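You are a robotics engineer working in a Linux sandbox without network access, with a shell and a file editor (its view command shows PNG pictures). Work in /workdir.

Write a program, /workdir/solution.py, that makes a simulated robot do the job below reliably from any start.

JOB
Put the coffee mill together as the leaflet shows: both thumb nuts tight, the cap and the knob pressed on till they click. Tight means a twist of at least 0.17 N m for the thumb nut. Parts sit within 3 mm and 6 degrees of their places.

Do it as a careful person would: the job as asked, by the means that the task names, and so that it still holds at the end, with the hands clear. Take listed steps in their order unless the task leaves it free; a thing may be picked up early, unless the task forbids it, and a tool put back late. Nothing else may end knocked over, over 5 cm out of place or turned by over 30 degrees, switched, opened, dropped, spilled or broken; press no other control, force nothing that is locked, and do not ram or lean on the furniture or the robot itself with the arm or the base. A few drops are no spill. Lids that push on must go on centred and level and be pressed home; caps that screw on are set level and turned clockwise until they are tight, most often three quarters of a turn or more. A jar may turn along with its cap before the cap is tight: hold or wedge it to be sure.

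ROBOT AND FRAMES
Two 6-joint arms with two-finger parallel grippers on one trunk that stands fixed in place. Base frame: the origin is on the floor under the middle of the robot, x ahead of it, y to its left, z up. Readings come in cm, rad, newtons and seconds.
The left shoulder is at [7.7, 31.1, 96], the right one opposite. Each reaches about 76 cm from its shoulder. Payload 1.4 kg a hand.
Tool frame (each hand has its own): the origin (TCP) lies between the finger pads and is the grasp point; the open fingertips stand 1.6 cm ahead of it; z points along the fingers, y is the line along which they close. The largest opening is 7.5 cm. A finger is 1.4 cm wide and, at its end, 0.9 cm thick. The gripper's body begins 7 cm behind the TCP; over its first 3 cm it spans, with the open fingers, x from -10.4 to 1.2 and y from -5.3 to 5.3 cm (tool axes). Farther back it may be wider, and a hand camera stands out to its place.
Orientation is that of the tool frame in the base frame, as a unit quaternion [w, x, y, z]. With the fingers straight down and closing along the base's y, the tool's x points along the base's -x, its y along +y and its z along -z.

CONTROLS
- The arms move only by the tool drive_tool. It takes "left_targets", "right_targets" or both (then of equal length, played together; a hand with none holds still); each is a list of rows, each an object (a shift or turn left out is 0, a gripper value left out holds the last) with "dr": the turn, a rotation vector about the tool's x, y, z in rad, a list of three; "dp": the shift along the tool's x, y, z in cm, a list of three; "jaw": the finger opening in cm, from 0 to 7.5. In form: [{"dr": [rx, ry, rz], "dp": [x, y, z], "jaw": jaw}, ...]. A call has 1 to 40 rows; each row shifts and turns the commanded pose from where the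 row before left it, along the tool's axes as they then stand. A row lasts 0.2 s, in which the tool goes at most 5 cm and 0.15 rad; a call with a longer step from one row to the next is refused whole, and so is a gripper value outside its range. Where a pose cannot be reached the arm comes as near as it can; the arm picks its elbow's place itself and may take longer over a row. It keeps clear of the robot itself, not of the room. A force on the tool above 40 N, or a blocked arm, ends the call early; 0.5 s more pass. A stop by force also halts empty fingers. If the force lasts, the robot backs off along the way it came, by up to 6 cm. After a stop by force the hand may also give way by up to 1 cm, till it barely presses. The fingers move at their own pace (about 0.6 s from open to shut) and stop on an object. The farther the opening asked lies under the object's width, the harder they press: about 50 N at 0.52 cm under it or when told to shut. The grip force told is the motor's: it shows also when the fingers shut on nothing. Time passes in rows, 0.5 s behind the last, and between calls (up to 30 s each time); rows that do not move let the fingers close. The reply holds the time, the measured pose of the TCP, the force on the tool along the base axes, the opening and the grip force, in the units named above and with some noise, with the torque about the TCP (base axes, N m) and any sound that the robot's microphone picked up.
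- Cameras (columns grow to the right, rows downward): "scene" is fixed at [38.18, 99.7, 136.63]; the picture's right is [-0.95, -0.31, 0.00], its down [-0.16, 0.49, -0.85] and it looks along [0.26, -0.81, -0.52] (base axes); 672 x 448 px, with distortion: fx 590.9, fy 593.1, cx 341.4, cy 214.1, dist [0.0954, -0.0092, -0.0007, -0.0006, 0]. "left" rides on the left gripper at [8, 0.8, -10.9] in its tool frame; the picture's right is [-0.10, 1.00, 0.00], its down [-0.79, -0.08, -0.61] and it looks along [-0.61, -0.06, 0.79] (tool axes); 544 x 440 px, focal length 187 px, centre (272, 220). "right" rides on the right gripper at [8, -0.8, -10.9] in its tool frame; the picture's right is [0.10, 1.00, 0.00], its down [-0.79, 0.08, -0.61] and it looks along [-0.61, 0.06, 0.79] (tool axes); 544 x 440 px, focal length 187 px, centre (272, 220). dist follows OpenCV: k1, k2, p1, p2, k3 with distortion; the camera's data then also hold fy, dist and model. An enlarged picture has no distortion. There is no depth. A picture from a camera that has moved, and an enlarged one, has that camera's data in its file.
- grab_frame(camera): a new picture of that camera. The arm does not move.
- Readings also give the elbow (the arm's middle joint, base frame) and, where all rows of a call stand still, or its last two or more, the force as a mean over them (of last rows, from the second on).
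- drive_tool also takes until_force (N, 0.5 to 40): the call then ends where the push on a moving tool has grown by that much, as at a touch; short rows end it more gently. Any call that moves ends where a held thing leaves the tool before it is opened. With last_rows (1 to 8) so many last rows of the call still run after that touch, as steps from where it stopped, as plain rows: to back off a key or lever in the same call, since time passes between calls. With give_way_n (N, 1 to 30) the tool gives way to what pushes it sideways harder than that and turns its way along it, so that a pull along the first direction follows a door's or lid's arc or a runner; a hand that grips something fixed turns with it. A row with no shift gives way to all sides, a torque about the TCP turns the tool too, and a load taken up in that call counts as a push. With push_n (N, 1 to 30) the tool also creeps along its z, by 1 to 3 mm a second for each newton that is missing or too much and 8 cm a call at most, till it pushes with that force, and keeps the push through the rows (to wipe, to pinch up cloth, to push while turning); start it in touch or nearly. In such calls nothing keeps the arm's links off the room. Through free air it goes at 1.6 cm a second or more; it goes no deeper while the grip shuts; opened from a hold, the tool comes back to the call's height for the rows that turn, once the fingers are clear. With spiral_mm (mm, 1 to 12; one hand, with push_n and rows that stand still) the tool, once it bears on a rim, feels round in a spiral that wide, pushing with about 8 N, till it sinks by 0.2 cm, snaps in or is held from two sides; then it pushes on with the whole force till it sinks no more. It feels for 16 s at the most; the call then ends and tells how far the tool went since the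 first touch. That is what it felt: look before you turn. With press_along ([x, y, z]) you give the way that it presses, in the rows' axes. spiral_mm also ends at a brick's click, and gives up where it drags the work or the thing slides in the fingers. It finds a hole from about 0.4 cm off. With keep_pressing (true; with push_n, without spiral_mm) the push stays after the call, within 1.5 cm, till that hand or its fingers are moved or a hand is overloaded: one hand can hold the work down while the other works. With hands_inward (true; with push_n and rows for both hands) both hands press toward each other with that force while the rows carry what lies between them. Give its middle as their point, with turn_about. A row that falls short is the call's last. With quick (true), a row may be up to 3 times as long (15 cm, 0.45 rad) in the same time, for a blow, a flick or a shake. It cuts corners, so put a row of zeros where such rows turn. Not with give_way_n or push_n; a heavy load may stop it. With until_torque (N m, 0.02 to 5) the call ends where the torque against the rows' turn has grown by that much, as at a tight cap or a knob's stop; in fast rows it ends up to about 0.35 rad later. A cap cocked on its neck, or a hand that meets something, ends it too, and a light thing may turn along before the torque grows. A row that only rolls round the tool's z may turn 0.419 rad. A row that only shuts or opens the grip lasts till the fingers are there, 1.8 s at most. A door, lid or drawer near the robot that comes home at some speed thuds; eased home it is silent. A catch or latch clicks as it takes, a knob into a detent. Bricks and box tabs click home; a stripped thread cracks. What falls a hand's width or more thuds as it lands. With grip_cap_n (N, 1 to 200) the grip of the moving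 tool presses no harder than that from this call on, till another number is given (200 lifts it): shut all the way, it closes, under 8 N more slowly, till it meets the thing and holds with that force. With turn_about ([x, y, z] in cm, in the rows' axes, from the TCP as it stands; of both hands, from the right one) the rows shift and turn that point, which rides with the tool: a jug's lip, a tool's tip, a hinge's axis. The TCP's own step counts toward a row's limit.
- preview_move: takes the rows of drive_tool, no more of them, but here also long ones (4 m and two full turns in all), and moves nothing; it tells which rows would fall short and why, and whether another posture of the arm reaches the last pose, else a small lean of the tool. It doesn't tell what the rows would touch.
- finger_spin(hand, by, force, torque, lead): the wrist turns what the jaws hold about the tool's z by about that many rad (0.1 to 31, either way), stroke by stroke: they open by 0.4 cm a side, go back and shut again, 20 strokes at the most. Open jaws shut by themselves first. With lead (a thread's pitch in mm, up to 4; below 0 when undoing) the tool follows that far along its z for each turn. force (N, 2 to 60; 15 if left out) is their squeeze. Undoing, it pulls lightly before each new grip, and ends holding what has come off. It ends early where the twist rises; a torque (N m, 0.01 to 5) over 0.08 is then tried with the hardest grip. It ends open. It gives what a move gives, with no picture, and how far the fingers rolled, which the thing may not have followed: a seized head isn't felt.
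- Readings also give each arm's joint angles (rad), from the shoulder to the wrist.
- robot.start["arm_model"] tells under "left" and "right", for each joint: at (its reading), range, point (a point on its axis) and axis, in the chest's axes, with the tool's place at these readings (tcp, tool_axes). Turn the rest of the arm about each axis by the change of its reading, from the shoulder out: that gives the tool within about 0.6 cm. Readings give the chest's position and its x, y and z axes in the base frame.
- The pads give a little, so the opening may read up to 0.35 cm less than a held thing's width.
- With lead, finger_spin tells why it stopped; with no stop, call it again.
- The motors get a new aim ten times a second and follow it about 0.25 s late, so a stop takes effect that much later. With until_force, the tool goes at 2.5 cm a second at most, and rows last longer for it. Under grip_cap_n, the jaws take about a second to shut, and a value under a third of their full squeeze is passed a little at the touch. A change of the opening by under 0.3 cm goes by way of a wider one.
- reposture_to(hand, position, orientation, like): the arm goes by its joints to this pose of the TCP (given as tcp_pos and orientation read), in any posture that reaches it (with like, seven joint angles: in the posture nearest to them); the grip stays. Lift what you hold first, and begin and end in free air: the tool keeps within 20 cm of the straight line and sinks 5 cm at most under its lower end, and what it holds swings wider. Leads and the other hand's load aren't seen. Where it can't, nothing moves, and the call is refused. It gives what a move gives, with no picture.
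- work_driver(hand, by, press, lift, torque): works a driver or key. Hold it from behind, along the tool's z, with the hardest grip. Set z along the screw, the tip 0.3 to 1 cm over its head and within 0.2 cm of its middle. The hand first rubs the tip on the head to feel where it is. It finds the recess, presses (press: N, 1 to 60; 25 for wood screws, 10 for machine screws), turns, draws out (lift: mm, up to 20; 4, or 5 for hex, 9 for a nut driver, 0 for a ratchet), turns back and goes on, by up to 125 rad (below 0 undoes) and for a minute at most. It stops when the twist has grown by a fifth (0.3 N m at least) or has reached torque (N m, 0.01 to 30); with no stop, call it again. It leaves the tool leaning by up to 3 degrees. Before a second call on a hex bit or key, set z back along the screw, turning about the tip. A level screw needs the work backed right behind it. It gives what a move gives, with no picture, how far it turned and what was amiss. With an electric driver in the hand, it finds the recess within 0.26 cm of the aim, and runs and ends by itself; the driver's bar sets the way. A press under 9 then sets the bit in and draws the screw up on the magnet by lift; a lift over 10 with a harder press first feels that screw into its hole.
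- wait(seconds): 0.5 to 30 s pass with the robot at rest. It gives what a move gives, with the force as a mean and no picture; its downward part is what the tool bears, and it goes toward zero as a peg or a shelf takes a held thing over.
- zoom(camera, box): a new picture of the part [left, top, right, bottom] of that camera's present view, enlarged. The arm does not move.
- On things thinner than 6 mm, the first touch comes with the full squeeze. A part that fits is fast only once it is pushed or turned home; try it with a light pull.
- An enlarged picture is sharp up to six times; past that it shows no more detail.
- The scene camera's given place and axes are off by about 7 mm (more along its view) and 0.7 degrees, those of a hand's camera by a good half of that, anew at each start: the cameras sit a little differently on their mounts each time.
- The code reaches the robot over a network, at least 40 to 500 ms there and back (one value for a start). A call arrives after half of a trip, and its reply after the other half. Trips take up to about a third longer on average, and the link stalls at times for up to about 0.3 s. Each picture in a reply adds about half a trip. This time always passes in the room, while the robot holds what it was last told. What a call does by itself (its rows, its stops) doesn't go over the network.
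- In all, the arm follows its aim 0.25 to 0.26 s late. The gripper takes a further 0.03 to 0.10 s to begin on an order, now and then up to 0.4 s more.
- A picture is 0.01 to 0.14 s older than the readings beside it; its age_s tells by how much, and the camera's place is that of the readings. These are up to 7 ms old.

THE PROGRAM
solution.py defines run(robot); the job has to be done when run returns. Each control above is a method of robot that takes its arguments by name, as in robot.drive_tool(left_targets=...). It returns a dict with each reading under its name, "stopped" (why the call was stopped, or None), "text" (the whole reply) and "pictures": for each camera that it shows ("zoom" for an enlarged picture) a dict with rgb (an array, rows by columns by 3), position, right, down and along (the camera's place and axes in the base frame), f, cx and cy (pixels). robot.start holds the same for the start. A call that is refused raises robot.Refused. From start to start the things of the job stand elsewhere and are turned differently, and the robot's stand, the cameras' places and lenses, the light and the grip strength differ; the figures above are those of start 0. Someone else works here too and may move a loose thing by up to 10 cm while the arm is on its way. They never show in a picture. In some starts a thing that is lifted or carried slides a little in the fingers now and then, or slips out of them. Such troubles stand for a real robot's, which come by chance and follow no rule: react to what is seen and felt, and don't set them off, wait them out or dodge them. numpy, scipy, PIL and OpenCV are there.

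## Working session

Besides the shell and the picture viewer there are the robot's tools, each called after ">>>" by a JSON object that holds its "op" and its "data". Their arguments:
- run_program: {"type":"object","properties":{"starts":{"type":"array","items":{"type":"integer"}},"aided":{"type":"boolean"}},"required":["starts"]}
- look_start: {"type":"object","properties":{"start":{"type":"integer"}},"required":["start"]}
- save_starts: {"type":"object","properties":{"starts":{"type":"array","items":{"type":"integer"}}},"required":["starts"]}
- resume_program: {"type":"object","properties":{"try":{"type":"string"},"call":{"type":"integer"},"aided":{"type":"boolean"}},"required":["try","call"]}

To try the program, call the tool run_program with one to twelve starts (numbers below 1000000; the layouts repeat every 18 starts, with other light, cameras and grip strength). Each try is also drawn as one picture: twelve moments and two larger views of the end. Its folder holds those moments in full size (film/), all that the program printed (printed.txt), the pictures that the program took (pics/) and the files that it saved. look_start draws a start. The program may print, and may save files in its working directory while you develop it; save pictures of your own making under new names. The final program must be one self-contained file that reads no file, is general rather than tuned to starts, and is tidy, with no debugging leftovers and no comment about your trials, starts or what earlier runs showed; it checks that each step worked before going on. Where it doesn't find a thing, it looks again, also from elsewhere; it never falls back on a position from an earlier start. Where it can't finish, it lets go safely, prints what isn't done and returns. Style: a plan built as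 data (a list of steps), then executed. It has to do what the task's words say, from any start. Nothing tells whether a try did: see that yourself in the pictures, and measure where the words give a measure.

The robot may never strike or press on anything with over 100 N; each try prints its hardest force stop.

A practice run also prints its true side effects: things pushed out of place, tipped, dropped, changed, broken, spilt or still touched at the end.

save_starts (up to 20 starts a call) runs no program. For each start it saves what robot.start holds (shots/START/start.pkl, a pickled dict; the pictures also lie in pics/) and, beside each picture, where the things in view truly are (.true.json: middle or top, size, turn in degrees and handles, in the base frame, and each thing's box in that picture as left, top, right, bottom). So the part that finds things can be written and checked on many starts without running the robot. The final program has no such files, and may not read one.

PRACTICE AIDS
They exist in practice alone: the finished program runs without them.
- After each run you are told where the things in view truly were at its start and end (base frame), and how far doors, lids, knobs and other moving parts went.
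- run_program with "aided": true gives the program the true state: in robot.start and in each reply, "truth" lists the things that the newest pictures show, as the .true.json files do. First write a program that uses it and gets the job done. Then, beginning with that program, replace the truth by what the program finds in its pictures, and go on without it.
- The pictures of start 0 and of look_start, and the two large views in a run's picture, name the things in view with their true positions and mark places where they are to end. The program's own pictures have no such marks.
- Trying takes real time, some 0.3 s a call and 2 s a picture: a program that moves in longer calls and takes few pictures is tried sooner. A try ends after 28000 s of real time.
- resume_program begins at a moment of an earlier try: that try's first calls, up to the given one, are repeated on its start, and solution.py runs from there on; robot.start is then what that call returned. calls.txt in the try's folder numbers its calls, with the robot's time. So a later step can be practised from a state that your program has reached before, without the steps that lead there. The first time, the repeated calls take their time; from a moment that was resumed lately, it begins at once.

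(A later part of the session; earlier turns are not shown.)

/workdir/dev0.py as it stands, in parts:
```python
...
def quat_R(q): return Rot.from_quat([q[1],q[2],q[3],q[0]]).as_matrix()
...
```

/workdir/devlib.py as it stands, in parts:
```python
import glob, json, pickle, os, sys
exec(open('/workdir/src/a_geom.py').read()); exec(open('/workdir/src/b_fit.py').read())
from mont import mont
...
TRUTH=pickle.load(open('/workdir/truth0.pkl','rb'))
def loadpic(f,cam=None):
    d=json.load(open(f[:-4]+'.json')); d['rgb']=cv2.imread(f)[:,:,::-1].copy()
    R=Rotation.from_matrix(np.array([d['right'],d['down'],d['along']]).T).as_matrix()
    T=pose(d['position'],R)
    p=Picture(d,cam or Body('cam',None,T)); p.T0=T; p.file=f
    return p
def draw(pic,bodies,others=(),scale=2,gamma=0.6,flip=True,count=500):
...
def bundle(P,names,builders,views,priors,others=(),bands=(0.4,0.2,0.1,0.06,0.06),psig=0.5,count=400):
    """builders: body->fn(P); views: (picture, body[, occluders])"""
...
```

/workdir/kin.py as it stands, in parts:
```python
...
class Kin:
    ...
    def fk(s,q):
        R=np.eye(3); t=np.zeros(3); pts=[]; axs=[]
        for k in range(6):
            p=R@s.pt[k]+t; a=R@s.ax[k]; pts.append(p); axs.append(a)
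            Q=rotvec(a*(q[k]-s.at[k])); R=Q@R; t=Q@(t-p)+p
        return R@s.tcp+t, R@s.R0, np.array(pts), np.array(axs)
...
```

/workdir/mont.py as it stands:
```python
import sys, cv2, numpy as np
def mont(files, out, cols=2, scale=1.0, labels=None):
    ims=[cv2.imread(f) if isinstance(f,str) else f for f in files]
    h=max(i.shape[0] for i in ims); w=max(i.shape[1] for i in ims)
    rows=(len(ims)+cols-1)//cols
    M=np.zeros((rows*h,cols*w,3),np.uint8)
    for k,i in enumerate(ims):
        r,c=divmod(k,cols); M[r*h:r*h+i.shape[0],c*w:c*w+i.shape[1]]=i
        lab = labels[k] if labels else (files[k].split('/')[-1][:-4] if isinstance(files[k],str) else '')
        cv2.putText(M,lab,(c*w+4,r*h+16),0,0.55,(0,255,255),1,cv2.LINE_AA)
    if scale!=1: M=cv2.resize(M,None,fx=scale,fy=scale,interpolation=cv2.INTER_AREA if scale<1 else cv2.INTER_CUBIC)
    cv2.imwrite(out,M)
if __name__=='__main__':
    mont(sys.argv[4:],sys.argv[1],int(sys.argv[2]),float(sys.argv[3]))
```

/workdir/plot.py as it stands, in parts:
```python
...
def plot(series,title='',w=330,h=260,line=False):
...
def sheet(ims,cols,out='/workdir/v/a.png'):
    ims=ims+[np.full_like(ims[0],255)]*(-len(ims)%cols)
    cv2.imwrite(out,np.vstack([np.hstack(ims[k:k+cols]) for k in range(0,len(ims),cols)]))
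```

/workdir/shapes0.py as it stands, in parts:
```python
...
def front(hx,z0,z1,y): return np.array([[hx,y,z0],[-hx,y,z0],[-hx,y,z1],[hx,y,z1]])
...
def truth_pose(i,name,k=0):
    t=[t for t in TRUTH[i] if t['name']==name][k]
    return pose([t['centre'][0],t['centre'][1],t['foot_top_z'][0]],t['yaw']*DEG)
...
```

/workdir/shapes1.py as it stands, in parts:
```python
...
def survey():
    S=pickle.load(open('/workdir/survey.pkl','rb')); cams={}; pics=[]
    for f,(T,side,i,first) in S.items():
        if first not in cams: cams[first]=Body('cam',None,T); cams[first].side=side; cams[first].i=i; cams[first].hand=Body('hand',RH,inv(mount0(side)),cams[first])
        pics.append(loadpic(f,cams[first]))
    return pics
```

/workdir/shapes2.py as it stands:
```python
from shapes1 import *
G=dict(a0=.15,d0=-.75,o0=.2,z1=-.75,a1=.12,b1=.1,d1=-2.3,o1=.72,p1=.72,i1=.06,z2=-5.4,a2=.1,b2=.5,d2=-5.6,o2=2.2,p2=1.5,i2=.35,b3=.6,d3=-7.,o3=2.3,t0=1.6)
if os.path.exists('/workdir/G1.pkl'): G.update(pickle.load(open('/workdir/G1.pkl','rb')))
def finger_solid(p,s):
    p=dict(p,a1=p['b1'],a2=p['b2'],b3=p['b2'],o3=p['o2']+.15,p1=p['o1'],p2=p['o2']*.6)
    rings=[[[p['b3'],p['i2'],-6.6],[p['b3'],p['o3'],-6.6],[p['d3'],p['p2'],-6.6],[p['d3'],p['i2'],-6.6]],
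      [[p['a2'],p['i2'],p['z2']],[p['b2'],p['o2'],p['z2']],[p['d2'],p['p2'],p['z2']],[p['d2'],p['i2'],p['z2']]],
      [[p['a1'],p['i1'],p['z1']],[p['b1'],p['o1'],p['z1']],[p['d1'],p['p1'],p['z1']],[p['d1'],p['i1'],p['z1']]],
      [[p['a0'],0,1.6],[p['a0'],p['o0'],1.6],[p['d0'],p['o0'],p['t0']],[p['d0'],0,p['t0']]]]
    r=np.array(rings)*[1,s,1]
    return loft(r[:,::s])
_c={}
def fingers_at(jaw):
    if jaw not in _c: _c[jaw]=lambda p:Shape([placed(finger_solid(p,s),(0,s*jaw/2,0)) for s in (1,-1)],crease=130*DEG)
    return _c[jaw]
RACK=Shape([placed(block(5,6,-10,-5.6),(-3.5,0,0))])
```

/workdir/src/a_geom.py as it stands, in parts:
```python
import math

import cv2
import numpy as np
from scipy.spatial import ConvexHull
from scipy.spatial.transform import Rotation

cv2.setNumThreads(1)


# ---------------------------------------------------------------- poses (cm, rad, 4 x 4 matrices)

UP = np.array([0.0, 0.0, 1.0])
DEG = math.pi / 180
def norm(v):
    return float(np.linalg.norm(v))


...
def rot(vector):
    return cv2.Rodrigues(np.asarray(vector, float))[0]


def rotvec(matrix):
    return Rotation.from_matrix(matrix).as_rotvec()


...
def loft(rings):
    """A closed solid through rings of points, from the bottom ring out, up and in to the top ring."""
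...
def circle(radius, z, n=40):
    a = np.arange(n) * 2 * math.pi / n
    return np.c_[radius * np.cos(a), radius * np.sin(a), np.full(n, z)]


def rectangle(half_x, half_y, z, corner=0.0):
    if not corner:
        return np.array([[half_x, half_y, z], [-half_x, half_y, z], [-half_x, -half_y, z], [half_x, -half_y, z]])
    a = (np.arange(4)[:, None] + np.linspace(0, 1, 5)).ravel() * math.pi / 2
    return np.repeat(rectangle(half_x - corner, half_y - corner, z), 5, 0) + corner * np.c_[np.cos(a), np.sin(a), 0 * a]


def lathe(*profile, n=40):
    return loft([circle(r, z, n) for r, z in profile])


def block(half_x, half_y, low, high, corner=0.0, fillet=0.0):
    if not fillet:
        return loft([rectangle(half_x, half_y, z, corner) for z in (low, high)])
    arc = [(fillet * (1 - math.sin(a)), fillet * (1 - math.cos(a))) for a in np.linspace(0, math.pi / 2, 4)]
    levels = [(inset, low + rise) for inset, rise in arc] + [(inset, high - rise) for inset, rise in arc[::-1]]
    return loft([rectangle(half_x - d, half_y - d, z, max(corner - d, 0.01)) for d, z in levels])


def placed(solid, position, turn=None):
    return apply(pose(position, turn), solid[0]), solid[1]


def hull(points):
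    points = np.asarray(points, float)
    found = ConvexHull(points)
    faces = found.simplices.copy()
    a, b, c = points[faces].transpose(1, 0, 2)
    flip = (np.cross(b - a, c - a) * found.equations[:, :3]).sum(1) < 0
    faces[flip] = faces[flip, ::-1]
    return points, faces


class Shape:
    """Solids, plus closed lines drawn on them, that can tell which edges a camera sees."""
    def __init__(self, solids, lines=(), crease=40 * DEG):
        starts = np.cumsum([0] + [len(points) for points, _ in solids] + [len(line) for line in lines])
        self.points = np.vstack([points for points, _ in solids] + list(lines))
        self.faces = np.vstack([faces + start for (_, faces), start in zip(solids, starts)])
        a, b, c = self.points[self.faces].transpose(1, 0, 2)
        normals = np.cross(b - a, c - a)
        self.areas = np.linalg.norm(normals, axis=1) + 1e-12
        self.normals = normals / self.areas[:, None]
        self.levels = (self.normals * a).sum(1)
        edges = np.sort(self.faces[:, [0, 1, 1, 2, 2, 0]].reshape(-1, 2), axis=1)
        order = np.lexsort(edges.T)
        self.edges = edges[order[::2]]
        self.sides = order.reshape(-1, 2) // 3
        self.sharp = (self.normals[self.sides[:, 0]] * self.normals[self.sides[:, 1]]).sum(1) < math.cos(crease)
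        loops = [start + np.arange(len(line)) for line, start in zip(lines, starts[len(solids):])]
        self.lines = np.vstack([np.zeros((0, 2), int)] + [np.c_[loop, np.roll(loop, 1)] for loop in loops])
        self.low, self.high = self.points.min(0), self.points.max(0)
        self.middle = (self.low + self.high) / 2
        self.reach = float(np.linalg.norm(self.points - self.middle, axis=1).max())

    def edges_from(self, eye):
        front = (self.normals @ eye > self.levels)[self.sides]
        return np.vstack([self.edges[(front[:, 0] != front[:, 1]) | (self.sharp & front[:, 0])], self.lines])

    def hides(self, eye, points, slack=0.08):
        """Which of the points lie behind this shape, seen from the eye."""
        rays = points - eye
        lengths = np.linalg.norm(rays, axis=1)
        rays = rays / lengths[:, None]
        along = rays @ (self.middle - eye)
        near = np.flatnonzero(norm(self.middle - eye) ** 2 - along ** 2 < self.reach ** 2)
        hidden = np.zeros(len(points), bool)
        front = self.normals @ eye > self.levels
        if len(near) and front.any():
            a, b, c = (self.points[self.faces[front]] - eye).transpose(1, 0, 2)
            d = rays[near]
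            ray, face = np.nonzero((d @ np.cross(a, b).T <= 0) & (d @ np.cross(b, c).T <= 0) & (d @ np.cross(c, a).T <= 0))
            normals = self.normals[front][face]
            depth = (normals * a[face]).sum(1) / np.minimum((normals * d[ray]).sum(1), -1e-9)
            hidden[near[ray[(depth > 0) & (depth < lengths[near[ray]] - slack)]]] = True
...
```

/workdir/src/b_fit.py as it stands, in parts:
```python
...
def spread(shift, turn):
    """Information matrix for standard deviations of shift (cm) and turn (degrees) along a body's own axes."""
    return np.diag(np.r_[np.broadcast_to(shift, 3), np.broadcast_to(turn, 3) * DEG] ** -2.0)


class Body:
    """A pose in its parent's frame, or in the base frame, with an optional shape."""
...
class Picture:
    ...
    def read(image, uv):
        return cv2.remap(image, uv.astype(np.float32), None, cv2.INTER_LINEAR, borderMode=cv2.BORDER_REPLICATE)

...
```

```bash
cd /workdir && export OMP_NUM_THREADS=1 && cat > m11.py <<'E'
from devlib import *
from dev0 import quat_R, Kin
from plot import *
ims=[]
for run in sorted(glob.glob('runs/008_*')):
    model,q0,off,log=pickle.load(open(run+'/log.pkl','rb')); K=Kin(model['left'],np.array([0,0,96.]))
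    Qs=[]
    for tag,dq,r in log:
        q=np.array(r['left_joint angles'])[[0,1,3,4,5,6]]
        p,R,pts,axs=K.fk(q); J=np.r_[np.cross(axs,p-pts).T,axs.T]
        W=np.r_[[1/.01]*3,[1/.001]*3]
        e=np.r_[np.array(r['left_tcp_pos'])-off-p,rotvec(quat_R(r['left_orientation'])@R.T)]
        x=np.linalg.lstsq(np.r_[J*W[:,None],np.eye(6)/.0004],np.r_[e*W,np.zeros(6)],rcond=None)[0]
        Qs.append((q+x-q0)/DEG)
    Qs=np.array(Qs); C=np.array([l[1] for l in log]); tags=np.array([l[0] for l in log])
    for j in range(6): ims.append(plot([(C[tags==t,j],Qs[tags==t,j]) for t in('up','down')],f'j{j}',line=True))
    for t in ('n2','n4','n12','still','dither1','dither2'): print(t,(C-Qs)[tags==t].mean(0),(C-Qs)[tags==t].std(0))
    print((C-Qs)[tags=='dither1'])
sheet(ims,6)
E
python m11.py
```

```text
n2 [ 0.31  1.15 -0.23  1.04  0.33  0.5 ] [0.1  0.1  0.14 0.1  0.11 0.07]
n4 [0.21 0.82 0.31 0.52 0.22 0.28] [0.04 0.14 0.19 0.12 0.05 0.14]
n12 [0.31 0.95 0.19 0.67 0.3  0.35] [0.04 0.1  0.15 0.09 0.   0.15]
still [0.34 0.82 0.24 0.5  0.3  0.4 ] [0.   0.   0.01 0.   0.   0.  ]
dither1 [-0.06  0.22 -0.26  0.04 -0.19 -0.05] [0.02 0.09 0.06 0.07 0.07 0.17]
dither2 [-0.04  0.35 -0.47  0.25 -0.25 -0.24] [0.12 0.04 0.19 0.12 0.1  0.11]
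[[-0.04  0.19 -0.21 -0.05 -0.12  0.17]
 [-0.04  0.24 -0.35  0.07 -0.18 -0.03]
 [-0.04  0.29 -0.2  -0.02 -0.13  0.1 ]
 [-0.08  0.08 -0.27  0.06 -0.21 -0.18]
 [-0.09  0.32 -0.28  0.16 -0.32 -0.3 ]]
n2 [0.36 1.28 0.23 0.51 0.5  0.45] [0.15 0.15 0.29 0.28 0.04 0.03]
n4 [ 0.36  1.23 -0.13  0.73  0.43  0.37] [0.03 0.18 0.21 0.18 0.1  0.1 ]
n12 [0.28 0.93 0.19 0.57 0.34 0.31] [0.06 0.16 0.27 0.36 0.15 0.1 ]
still [0.22 0.99 0.2  0.58 0.29 0.19] [0.   0.   0.   0.01 0.   0.01]
dither1 [-0.02  0.05 -0.14  0.26 -0.1  -0.05] [0.08 0.15 0.37 0.42 0.06 0.12]
dither2 [ 0.03  0.3  -0.31  0.25  0.09 -0.08] [0.1  0.27 0.35 0.22 0.11 0.09]
[[-0.09 -0.2   0.24  0.16 -0.03  0.11]
 [ 0.08  0.22 -0.66  0.68 -0.11  0.09]
 [-0.07 -0.03  0.1   0.03 -0.04 -0.12]
 [-0.11  0.17 -0.52  0.78 -0.19 -0.19]
 [ 0.07  0.1   0.14 -0.35 -0.11 -0.13]]
```

View /workdir/v/a.png

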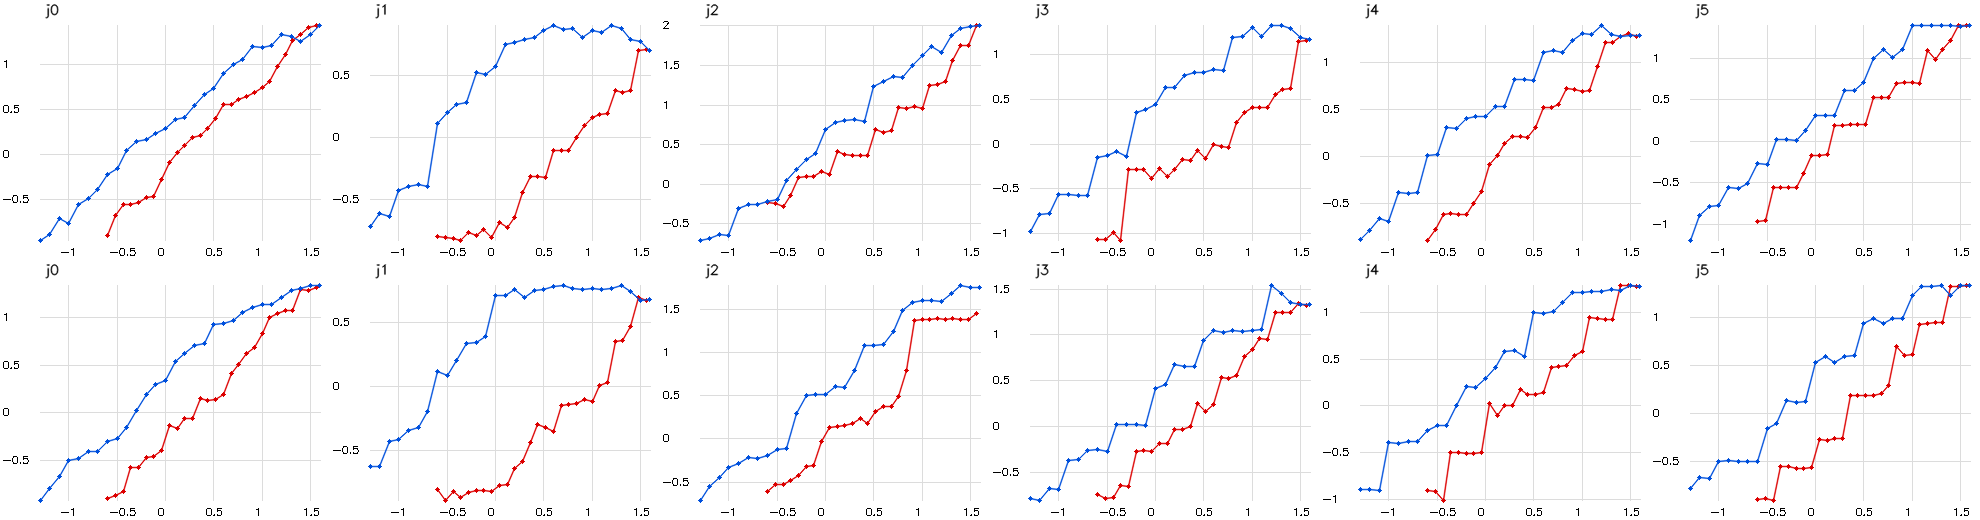

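```bash
cd /workdir && export OMP_NUM_THREADS=1 && cat > m12.py <<'E'
from devlib import *
from dev0 import quat_R, Kin
from plot import *
D=[]
for i in (0,1,2,4,6,9,12,15):
    model,log=pickle.load(open(f'runs/006_start{i}/log.pkl','rb')); rows=[]
    for h,r,pic,cp,cR in log:
        K=Kin(model[h],np.array([0,0,96.])); q=np.array(r[h+'_joint angles'])[[0,1,3,4,5,6]]
        p,R,pts,axs=K.fk(q); J=np.r_[np.cross(axs,p-pts).T,axs.T]
        pr=np.array(r[h+'_tcp_pos']); Rr=quat_R(r[h+'_orientation'])
        e=np.linalg.solve(J,np.r_[cp-pr,rotvec(cR@Rr.T)])
        tau=J.T@np.r_[np.array(r[h+'_wrist_force'])/100,r[h+'_ft_torque']]
        rows.append(np.r_[e,tau])
    rows=np.array(rows); D.append(rows)
    print(i,[round(-np.polyfit(rows[:,j],rows[:,6+j],1)[0],1) for j in range(6)])
sheet([plot([(d[:,j]/DEG,d[:,6+j]) for d in D],f'joint {j}') for j in range(6)],6)
print(model['left'])
E
python m12.py
```

```text
0 [np.float64(8.0), np.float64(-10.9), np.float64(30.4), np.float64(-23.6), np.float64(-1.1), np.float64(2.0)]
1 [np.float64(10.6), np.float64(-9.9), np.float64(26.8), np.float64(-20.8), np.float64(2.2), np.float64(2.2)]
2 [np.float64(15.6), np.float64(-16.1), np.float64(33.6), np.float64(-16.9), np.float64(-1.3), np.float64(2.9)]
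4 [np.float64(12.6), np.float64(-13.8), np.float64(26.7), np.float64(-13.6), np.float64(-1.2), np.float64(2.7)]
6 [np.float64(5.4), np.float64(-16.5), np.float64(25.2), np.float64(-9.1), np.float64(1.5), np.float64(2.9)]
9 [np.float64(12.6), np.float64(-13.8), np.float64(27.9), np.float64(-17.4), np.float64(-2.5), np.float64(3.6)]
12 [np.float64(-1.2), np.float64(-13.3), np.float64(31.1), np.float64(-18.9), np.float64(1.4), np.float64(1.6)]
15 [np.float64(6.2), np.float64(-10.5), np.float64(26.0), np.float64(-18.4), np.float64(-0.6), np.float64(2.6)]
{'at': [-0.48328, 0.10786, 0.0, 1.5235, 1.50168, 1.58092, -0.47997], 'range': [[-2.58309, 3.01942], [-1.53589, 2.05949], [0.0, 0.0], [0.03491, 3.05433], [-1.53589, 1.53589], [0.03491, 3.10669], [-2.05949, 2.05949]], 'point': [[6.0, 30.0, -4.09], [7.77, 30.93, 0.0], [7.77, 30.93, 0.0], [10.29, 32.25, 26.25], [32.27, 43.78, 30.75], [35.82, 45.65, 23.38], [32.33, 43.86, 19.82]], 'axis': [[0.0, 0.0, -1.0], [-0.4646, 0.8855, 0.0], [0.0, 0.0, 0.0], [-0.4646, 0.8855, 0.0], [-0.4646, 0.8855, 0.0], [0.8855, 0.4646, 0.0085], [-0.0028, -0.0129, 0.9999]], 'slides': [False, False, False, False, False, False, False], 'tcp': [27.97, 44.01, 6.71], 'tool_axes': [[-1.0, -0.0033, -0.0028], [-0.0034, 0.9999, 0.0129], [0.0028, 0.0129, -0.9999]]}
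```

View /workdir/v/a.png

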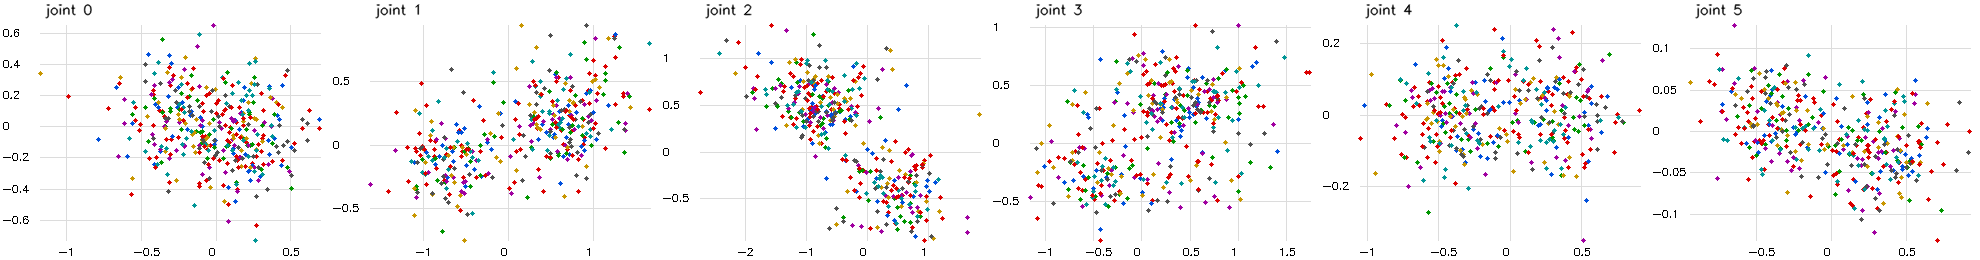

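```bash
cd /workdir && export OMP_NUM_THREADS=1 && cat > m13.py <<'E'
from shapes2 import *
pics=[p for p in survey() if any(k in p.file for k in('start5/pics/064','start5/pics/063','start0/pics/063','start0/pics/074','start0/pics/062','start5/pics/070','start0/pics/069'))]
M=dict(P,fz=8.1,br=.5,ar=1.9,st=11.2,sr=.27)
def m2(p):
    body=loft([rectangle(p['mx'],p['my'],1),rectangle(p['mx'],p['my'],p['mh']),rectangle(p['px'],p['px'],p['mh']),rectangle(p['px'],p['px'],p['fz'])])
    stud=lathe((p['sr'],p['mh']),(p['sr'],p['st']-.08),(p['sr']-.08,p['st']),n=16)
    return Shape([block(8.5,6.5,0,1,1.2,.13),body,placed(stud,(p['sx'],0,0)),placed(stud,(-p['sx'],0,0))],[circle(p['br'],p['fz']),circle(p['ar'],p['fz']),front(p['ox'],p['o0'],p['o1'],-p['my']),front(p['lx'],p['l0'],p['l1'],-p['my']-.02)])
B={i:Body('m',m2(M),truth_pose(i,'coffee mill')) for i in(0,5)}
pri={p.camera:(p.camera.T.copy(),spread(.2,.5)) for p in pics}
bundle(M,'fz br ar px sr sx st mh mx my ox o0 o1'.split(),{b:m2 for b in B.values()},[(p,B[p.camera.i],[p.camera.hand]) for p in pics],pri,bands=(.3,.15,.06),psig=.2,count=900)
mont([draw(p,[B[p.camera.i]],[p.camera.hand],1,.45) for p in pics],'v/a.png',4,.85)
T=TRUTH
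for i in range(18):
    g=lambda n:[t for t in T[i] if t['name']==n]
    m=g('coffee mill')[0]; c=g('spindle cap'); r=g('ring burr'); k=g('mill crank')
    print(i,m['centre'][:2],m['yaw'],'cap',[(x['centre'][:2],x['yaw']) for x in c],'ring',[(x['centre'][:2],x['yaw']) for x in r])
E
python m13.py
```

```text
fz=7.895(4), br=0.463(2), ar=1.696(2), px=2.264(2), sr=0.234(3), sx=5.938(6), st=11.263(11), mh=9.466(4), mx=7.492(5), my=5.488(4), ox=3.019(5), o0=1.426(33), o1=5.098(5)
0 [51.6, 11.5] -89.0 cap [([53.6, -18.7], -91.0)] ring [([47.6, 30.8], -88.0)]
1 [54.9, 15.1] -83.0 cap [([54.3, -16.9], -84.0)] ring [([45.7, 32.7], -88.0)]
2 [51.9, 13.8] -100.0 cap [([50.1, -18.1], -90.0)] ring [([42.1, 31.8], -91.0)]
3 [53.0, 9.3] -89.0 cap [([54.5, -16.7], -87.0)] ring [([46.0, 30.2], -85.0)]
4 [52.1, 9.3] -81.0 cap [([50.0, -16.0], -87.0)] ring [([41.1, 29.9], -85.0)]
5 [52.2, 11.8] -94.0 cap [([48.1, -15.0], -88.0)] ring [([39.8, 28.4], -90.0)]
6 [54.9, 4.8] -117.0 cap [([54.7, -23.5], -85.0)] ring [([44.9, 27.8], -91.0)]
7 [55.1, 9.2] -100.0 cap [([54.4, -23.4], -90.0)] ring [([44.8, 27.4], -89.0)]
8 [52.8, 3.4] -98.0 cap [([53.6, -21.9], -89.0)] ring [([48.2, 24.7], -81.0)]
9 [51.3, 11.3] -83.0 cap [([50.8, -18.5], -92.0)] ring [([42.3, 31.7], -89.0)]
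10 [51.5, 14.0] -78.0 cap [([52.6, -16.3], -93.0)] ring [([39.9, 33.2], -89.0)]
11 [52.1, 14.8] -93.0 cap [([52.2, -18.3], -88.0)] ring [([40.8, 31.9], -89.0)]
12 [51.2, 16.5] -72.0 cap [([51.9, -12.8], -95.0)] ring [([42.3, 36.8], -91.0)]
13 [50.8, 14.5] -90.0 cap [([50.1, -18.5], -92.0)] ring [([42.1, 33.0], -90.0)]
14 [52.6, 8.5] -91.0 cap [([56.4, -21.9], -106.0)] ring [([45.4, 28.3], -94.0)]
15 [52.7, 4.5] -80.0 cap [([54.9, -23.8], -81.0)] ring [([44.9, 23.9], -92.0)]
16 [53.5, 2.9] -91.0 cap [([53.9, -23.8], -84.0)] ring [([47.4, 22.9], -81.0)]
17 [50.2, 20.1] -79.0 cap [([49.2, -11.2], -87.0)] ring [([40.0, 37.9], -91.0)]
```

View /workdir/v/a.png

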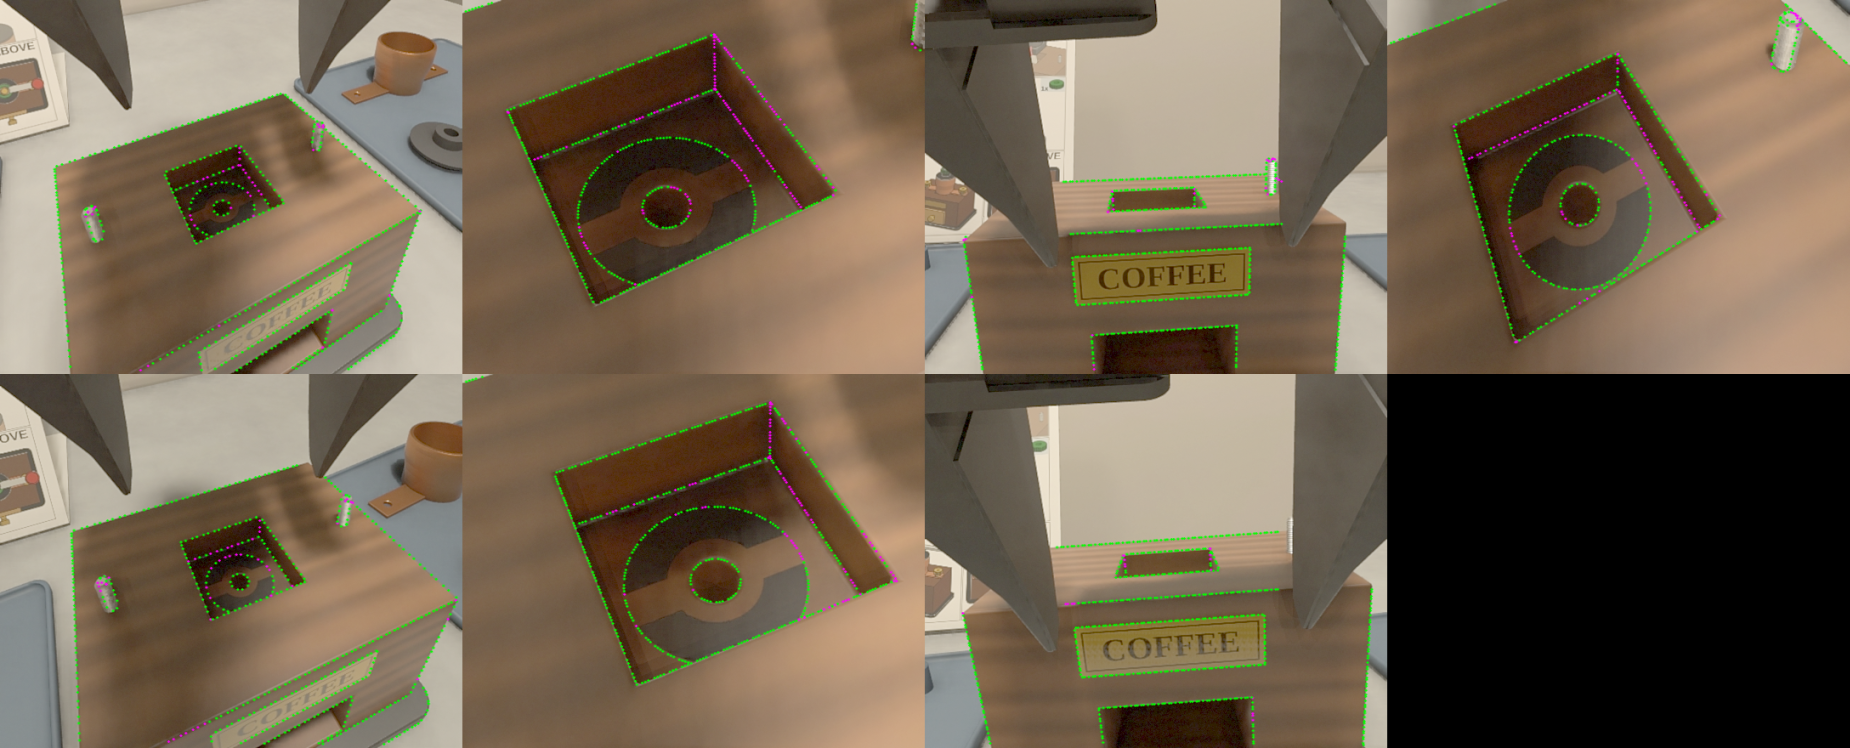

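```bash
cd /workdir
cat > src/c_parts.py <<'E'


# ---------------------------------------------------------------- what the things look like

TABLE = 74.0
TRAY_FLOOR = 0.5
MILL_TOP = 9.45
POCKET_FLOOR = 7.9
STUD_X, STUD_TOP = 6.0, 11.22
SPINDLE_COLLAR, SPINDLE_SHOULDER, SPINDLE_LENGTH = 1.7, 12.85, 13.8
CRANK_PIN_X, CRANK_BAR, CRANK_PIN_TOP = 7.15, 0.95, 2.75


def pin(radius, low, high):
    return lathe((radius, low), (radius, high - 0.11), (radius - 0.11, high), n=16)


def front_line(half_x, low, high, y):
    return np.array([[half_x, y, low], [-half_x, y, low], [-half_x, y, high], [half_x, y, high]])


def round_shape(profile, hole=None, crease=40):
    return Shape([lathe(*profile, n=32)], [circle(hole, profile[-1][1], 32)] if hole else [], crease * DEG)


def mill_shape():
    levels = ((7.5, 5.5, 1.0), (7.5, 5.5, MILL_TOP), (2.26, 2.26, MILL_TOP), (2.26, 2.26, POCKET_FLOOR))
    studs = [placed(pin(0.25, MILL_TOP, STUD_TOP), (x, 0, 0)) for x in (STUD_X, -STUD_X)]
    return Shape([block(8.5, 6.5, 0, 1.0, 1.2, 0.13), loft([rectangle(*level) for level in levels])] + studs,
                 [front_line(3.01, 1.3, 5.1, -5.5), front_line(3.53, 6.49, 8.53, -5.52), circle(0.46, POCKET_FLOOR, 20)])


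def drawer_shape():
    levels = ((2.87, 4.3, 0.02, 0.3), (2.87, 4.3, 3.55, 0.3), (2.51, 3.94, 3.55, 0.05), (2.51, 3.94, 0.4, 0.05))
    knob = lathe((0.7, -2.67), (0.9, -2.47), (0.9, -1.75), (0.49, -1.46), (0.49, -0.76), n=20)
    return Shape([placed(loft([rectangle(*level) for level in levels]), (0, 4.3, 0)),
                  placed(block(3.49, 0.38, 0, 4.3, 0.15, 0.14), (0, -0.38, 0)),
                  placed(knob, (0, 0, 2.16), rot([-math.pi / 2, 0, 0]))])


def spindle_shape():
    shaft = loft([rectangle(0.4, 0.4, 2.12), rectangle(0.4, 0.4, SPINDLE_SHOULDER - 0.11), rectangle(0.3, 0.3, SPINDLE_SHOULDER)])
    return Shape([shaft, pin(0.3, SPINDLE_SHOULDER, SPINDLE_LENGTH), lathe((0.8, SPINDLE_COLLAR), (0.8, 2.12), n=24),
                  lathe((0.3, 0), (0.41, 0.11), (0.41, SPINDLE_COLLAR), n=16)])


def cone_shape():
    profile = ((1.365, 0), (1.365, 0.1), (0.89, 2.47), (0.89, 3.47), (0.78, 3.58))
    return Shape([lathe(*profile, n=32)], [rectangle(0.425, 0.425, 3.58)], 50 * DEG)


def ring_shape():
    return Shape([block(2.2, 2.2, 0, 1.52, 0.16, 0.15),
                  lathe((2.15, 1.52), (2.15, 2.82), (2.0, 2.97), (1.59, 2.97), (1.59, 0.01), n=32)])


def hopper_shape():
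    cup = lathe((2.62, 0), (2.62, 1.65), (2.95, 3.3), (2.95, 5.49), (2.68, 5.49), (2.35, 0.5), n=32)
    return Shape([block(7.3, 1.1, 0, 0.34), cup], [circle(0.36, 0.34, 16) + [x, 0, 0] for x in (STUD_X, -STUD_X)])


def crank_shape():
    hub = lathe((1.0, 0), (1.08, 0.08), (1.08, 1.22), (1.0, 1.3), n=24)
    return Shape([hub, placed(block(3.63, 0.635, 0.35, CRANK_BAR, 0.3), (4.33, 0, 0)),
                  placed(pin(0.345, CRANK_BAR, CRANK_PIN_TOP), (CRANK_PIN_X, 0, 0))], [rectangle(0.42, 0.42, 1.3)], 60 * DEG)


def hand_shape(jaw):
    """Both fingers in the tool frame, at an opening."""
    levels = ((-6.6, 0.57, -7.9, 0.58, 2.68, 1.5), (-5.4, 0.57, -7.04, 0.58, 2.53, 1.5),
              (-1.06, 0.545, -3.01, 0.07, 0.74, 0.74), (1.6, 0.52, -0.65, 0.0, 0.285, 0.285))
    finger = np.array([[[near, inner, z], [near, outer, z], [far, far_outer, z], [far, inner, z]]
                       for z, near, far, inner, outer, far_outer in levels]) + [0, jaw / 2, 0]
    return Shape([loft(finger), loft((finger * [1, -1, 1])[:, ::-1])], crease=130 * DEG)


MILL = mill_shape()
TRAY = Shape([block(12.97, 16.02, 0, 0.93, 1.36, 0.11)])
PALM = Shape([placed(block(4.9, 7.0, -10.0, -5.5), (-3.6, 0, 0)), placed(block(3.2, 3.2, -26.0, -10.0), (-4.4, 0, 0))])
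FINGER_CORNER = np.array([0.4, 0.0, 1.6])


@dataclass(frozen=True)
class Kind:
    """A sort of part. Its frame has the origin at its foot, on the axis along which it is fitted."""

    name: str
    shape: Shape
    period: float       # degrees of turn after which it looks the same; 0 if round
    colour: tuple       # log of red over green and of blue over green, in white light
    grip: tuple         # where the fingers' lowest corners go
    width: float        # between the pads


KINDS = {kind.name: kind for kind in (
    Kind("grounds cup", drawer_shape(), 360, (0.4, -0.7), (0, -2.25, 1.0), 1.8),
    Kind("hopper", hopper_shape(), 180, (0.7, -0.5), (0, 0, 3.3), 5.9),
    Kind("crank", crank_shape(), 360, (0, 0), (0, 0, 0.2), 2.15),
    Kind("spindle", spindle_shape(), 90, (0, 0), (0, 0, 5.5), 0.8),
    Kind("ring burr", ring_shape(), 90, (0, 0), (0, 0, 1.75), 4.3),
    Kind("hopper cover", round_shape(((2.6, 0), (2.6, 0.58), (3.0, 0.58), (3.0, 0.88), (1.2, 1.0), (1.2, 2.08)), 0.6),
         0, (0, 0), (0, 0, 1.17), 2.4),
    Kind("cone burr", cone_shape(), 90, (0.05, -0.1), (0, 0, 2.45), 1.78),
    Kind("setting ring", round_shape(((1.7, 0), (1.7, 1.05), (1.55, 1.2)), 0.6, 50), 0, (-0.7, -0.9), (0, 0, 0.2), 3.4),
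    Kind("crank knob", round_shape(((1.0, 0), (1.0, 0.8), (1.4, 1.6), (1.4, 2.8), (1.155, 3.3), (0.6, 3.55)), crease=70),
         0, (1.2, -0.2), (0, 0, 1.45), 2.8),
    Kind("thumb nut", round_shape(((0.85, 0), (0.85, 0.56), (1.175, 0.56), (1.175, 1.59)), 0.32), 0, (0.3, -1.2), (0, 0, 0.45), 2.35),
    Kind("coil spring", round_shape(((0.72, 0), (0.82, 0.1), (0.82, 2.2), (0.74, 2.3)), 0.65, 60), 0, (0, 0), (0, 0, 0.5), 1.65),
    Kind("spindle cap", round_shape(((0.9, 0), (0.9, 1.19), (0.7, 1.56))), 0, (0.25, -1.0), (0, 0, 0.25), 1.8),
)}
E
python - <<'E'
s=open('/workdir/src/a_geom.py').read()
s=s.replace("import math\n","import itertools\nimport math\nfrom dataclasses import dataclass\n",1)
s=s.replace('''        self.reach = float(np.linalg.norm(self.points - self.middle, axis=1).max())
''','''        self.reach = float(np.linalg.norm(self.points - self.middle, axis=1).max())
        self.bounds = [bounds(points) for points, _ in solids]

    def distance(self, points):
        """How far each point lies outside the boxes and upright cylinders round the solids."""
        nearest = np.full(len(points), np.inf)
        for middle, half, is_round in self.bounds:
            gaps = np.abs(points - middle) - half
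            if is_round:
                gaps[:, :2] = np.c_[np.hypot(*(points - middle)[:, :2].T) - half[0], np.full(len(points), -9.0)]
            nearest = np.minimum(nearest, np.linalg.norm(np.maximum(gaps, 0), axis=1) + np.minimum(gaps.max(1), 0))
        return nearest

    def skin(self, spacing):
        """Points on the surface, about a spacing apart."""
        rng = np.random.default_rng(0)
        count = int(2 * self.areas.sum() / spacing ** 2)
        faces = self.faces[rng.choice(len(self.faces), count, p=self.areas / self.areas.sum())]
        points = np.vstack([self.points, (self.points[faces] * rng.dirichlet(np.ones(3), count)[..., None]).sum(1)])
        return points[np.unique(np.round(points / spacing), axis=0, return_index=True)[1]]
''')
s=s.replace('''def hull(points):
    points = np.asarray(points, float)
    found = ConvexHull(points)
    faces = found.simplices.copy()
    a, b, c = points[faces].transpose(1, 0, 2)
    flip = (np.cross(b - a, c - a) * found.equations[:, :3]).sum(1) < 0
    faces[flip] = faces[flip, ::-1]
    return points, faces
''','''def bounds(points):
    middle, half = (points.max(0) + points.min(0)) / 2, np.ptp(points, axis=0) / 2
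    return middle, half, np.hypot(*(points - middle)[:, :2].T).max() < 1.02 * half[:2].min()
''').replace("from scipy.spatial import ConvexHull\n","")
open('/workdir/src/a_geom.py','w').write(s)
d=open('/workdir/devlib.py').read()
d=d.replace("def loadpic",'''from scipy.spatial import ConvexHull
def hull(points):
    points = np.asarray(points, float); found = ConvexHull(points); faces = found.simplices.copy()
    a, b, c = points[faces].transpose(1, 0, 2)
    flip = (np.cross(b - a, c - a) * found.equations[:, :3]).sum(1) < 0
    faces[flip] = faces[flip, ::-1]
    return points, faces
def loadpic''',1)
open('/workdir/devlib.py','w').write(d)
E
cat m4.py; python - <<'E'
import pickle
s=pickle.load(open('/workdir/shots/3/start.pkl','rb'))
print({k:(v if k not in('pictures','arm_model','text') else list(v) if k!='text' else v) for k,v in s.items()})
print({k:v for k,v in s['pictures']['left'].items() if k!='rgb'})
E
```

```text
from m3 import *
data=[]
for i in (0,1,2,4,6,9,12,15):
    model,out=pickle.load(open(f'cal{i}.pkl','rb'))
    for side in ('left','right'):
        K=Kin(model[side],np.array([0,0,96.])); D=[]; prev=None
        for o in out:
            if o['side']!=side: continue
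            J,M,tau,e,q=design(K,o,side); c=o['T0'][:3,3]
            Bm=np.eye(6); Bm[:3,3:]=np.cross(np.eye(3),c-[45,0,85]).T
            qc=K.ik(o['cp'],o['cR'],q)[0]
            d=dict(J=J,M=M,tau=tau,e=e,q=q,B=Bm,dq=np.zeros(6) if prev is None else np.tanh((q-prev)/.005),lag=np.tanh((qc-q)/.003)); prev=q
            if o['s']>.7 and o['m']>.5: D.append(d)
        data.append((i,side,D))
T={'off':(lambda d:d['J'],[2*DEG]*6),'cam':(lambda d:d['M'],[.25]*3+[.3*DEG]*3),'base':(lambda d:d['B'],[2]*3+[1*DEG]*3),'shift':(lambda d:d['B'][:,:3],[2]*3),
'grav':(lambda d:d['J']*d['tau'],[.5*DEG]*6),'gain':(lambda d:d['J']*(d['q']-[0,.4,1.4,1,1.57,0]),[.02]*6),'back':(lambda d:d['J']*d['dq'],[.2*DEG]*6),'lag':(lambda d:d['J']*d['lag'],[.2*DEG]*6)}
def test(keys,verbose=False):
    R=[];X=[]
    for i,side,D in data:
        A=np.vstack([W[:,None]*np.hstack([T[k][0](d) for k in keys]) for d in D]); b=np.concatenate([W*d['e'] for d in D]); pr=np.concatenate([T[k][1] for k in keys])
        x=np.linalg.solve(A.T@A/.05**2+np.diag(pr**-2.),A.T@b/.05**2); r=(b-A@x).reshape(-1,6)/W; R.append(r); X.append(x)
    R=np.vstack(R); print(keys,(R.std(0)[:3]*10).round(2),'mm',(R.std(0)[3:]/DEG).round(2))
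    if verbose:
        X=np.array(X); k0=0
        for k in keys:
            n=len(T[k][1]); x=X[:,k0:k0+n]/np.where(np.array(T[k][1])<.1,DEG,1); k0+=n; print('  ',k,'mean',x.mean(0),'std',x.std(0))
if __name__=='__main__':
  for keys in (['off','cam'],['off','cam','shift'],['off','cam','base'],['off','cam','gain'],['off','cam','shift','grav'],['off','cam','shift','back'],['off','cam','shift','lag'],['off','cam','shift','back','grav']): test(keys)
  test(['off','cam','base','back','grav','gain'],True)
{'stopped': None, 'text': 'clock: 0.0\nleft_tcp_pos: [25.88, 46.19, 99.52]\nleft_orientation: [-0.002, -0.001, 1.0, 0.004]\nleft_wrist_force: [0.0, 0.2, -0.6]\nleft_ft_torque: [0.0, 0.01, 0.0]\nleft_grip_width: 7.51\nleft_gripper_force: 0.1\nleft_joint angles: [-0.583, 0.075, 0.0, 1.689, 1.377, 1.581, -0.581]\nleft_elbow: [9.29, 31.73, 122.35]\nright_tcp_pos: [30.11, -13.65, 99.97]\nright_orientation: [-0.007, -0.003, 1.0, 0.0]\nright_wrist_force: [0.5, -0.2, -1.5]\nright_ft_torque: [-0.02, 0.04, 0.03]\nright_grip_width: 7.5\nright_gripper_force: 0.2\nright_joint angles: [0.518, 0.23, 0.0, 1.491, 1.433, 1.564, 0.513]\nright_elbow: [13.01, -26.08, 121.88]\nchest position: [0.0, -0.01, 95.98]\nchest axes: [[1.0, 0.0, 0.0], [0.0, 1.0, 0.0], [0.0, 0.0, 1.0]]', 'clock': 0.0, 'left_tcp_pos': [25.88, 46.19, 99.52], 'left_orientation': [-0.002, -0.001, 1.0, 0.004], 'left_wrist_force': [0.0, 0.2, -0.6], 'left_ft_torque': [0.0, 0.01, 0.0], 'left_grip_width': 7.51, 'left_gripper_force': 0.1, 'left_joint angles': [-0.583, 0.075, 0.0, 1.689, 1.377, 1.581, -0.581], 'left_elbow': [9.29, 31.73, 122.35], 'right_tcp_pos': [30.11, -13.65, 99.97], 'right_orientation': [-0.007, -0.003, 1.0, 0.0], 'right_wrist_force': [0.5, -0.2, -1.5], 'right_ft_torque': [-0.02, 0.04, 0.03], 'right_grip_width':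 7.5, 'right_gripper_force': 0.2, 'right_joint angles': [0.518, 0.23, 0.0, 1.491, 1.433, 1.564, 0.513], 'right_elbow': [13.01, -26.08, 121.88], 'chest position': [0.0, -0.01, 95.98], 'chest axes': [[1.0, 0.0, 0.0], [0.0, 1.0, 0.0], [0.0, 0.0, 1.0]], 'pictures': ['scene', 'right', 'left'], 'arm_model': ['left', 'right']}
{'position': array([ 17.98,  46.94, 110.54]), 'right': array([0.0971, 0.9952, 0.0082]), 'down': array([ 0.789, -0.082,  0.609]), 'along': array([ 0.6067, -0.0527, -0.7932]), 'f': 186.8, 'cx': 272.0, 'cy': 220.0, 'age_s': 0.027}
```

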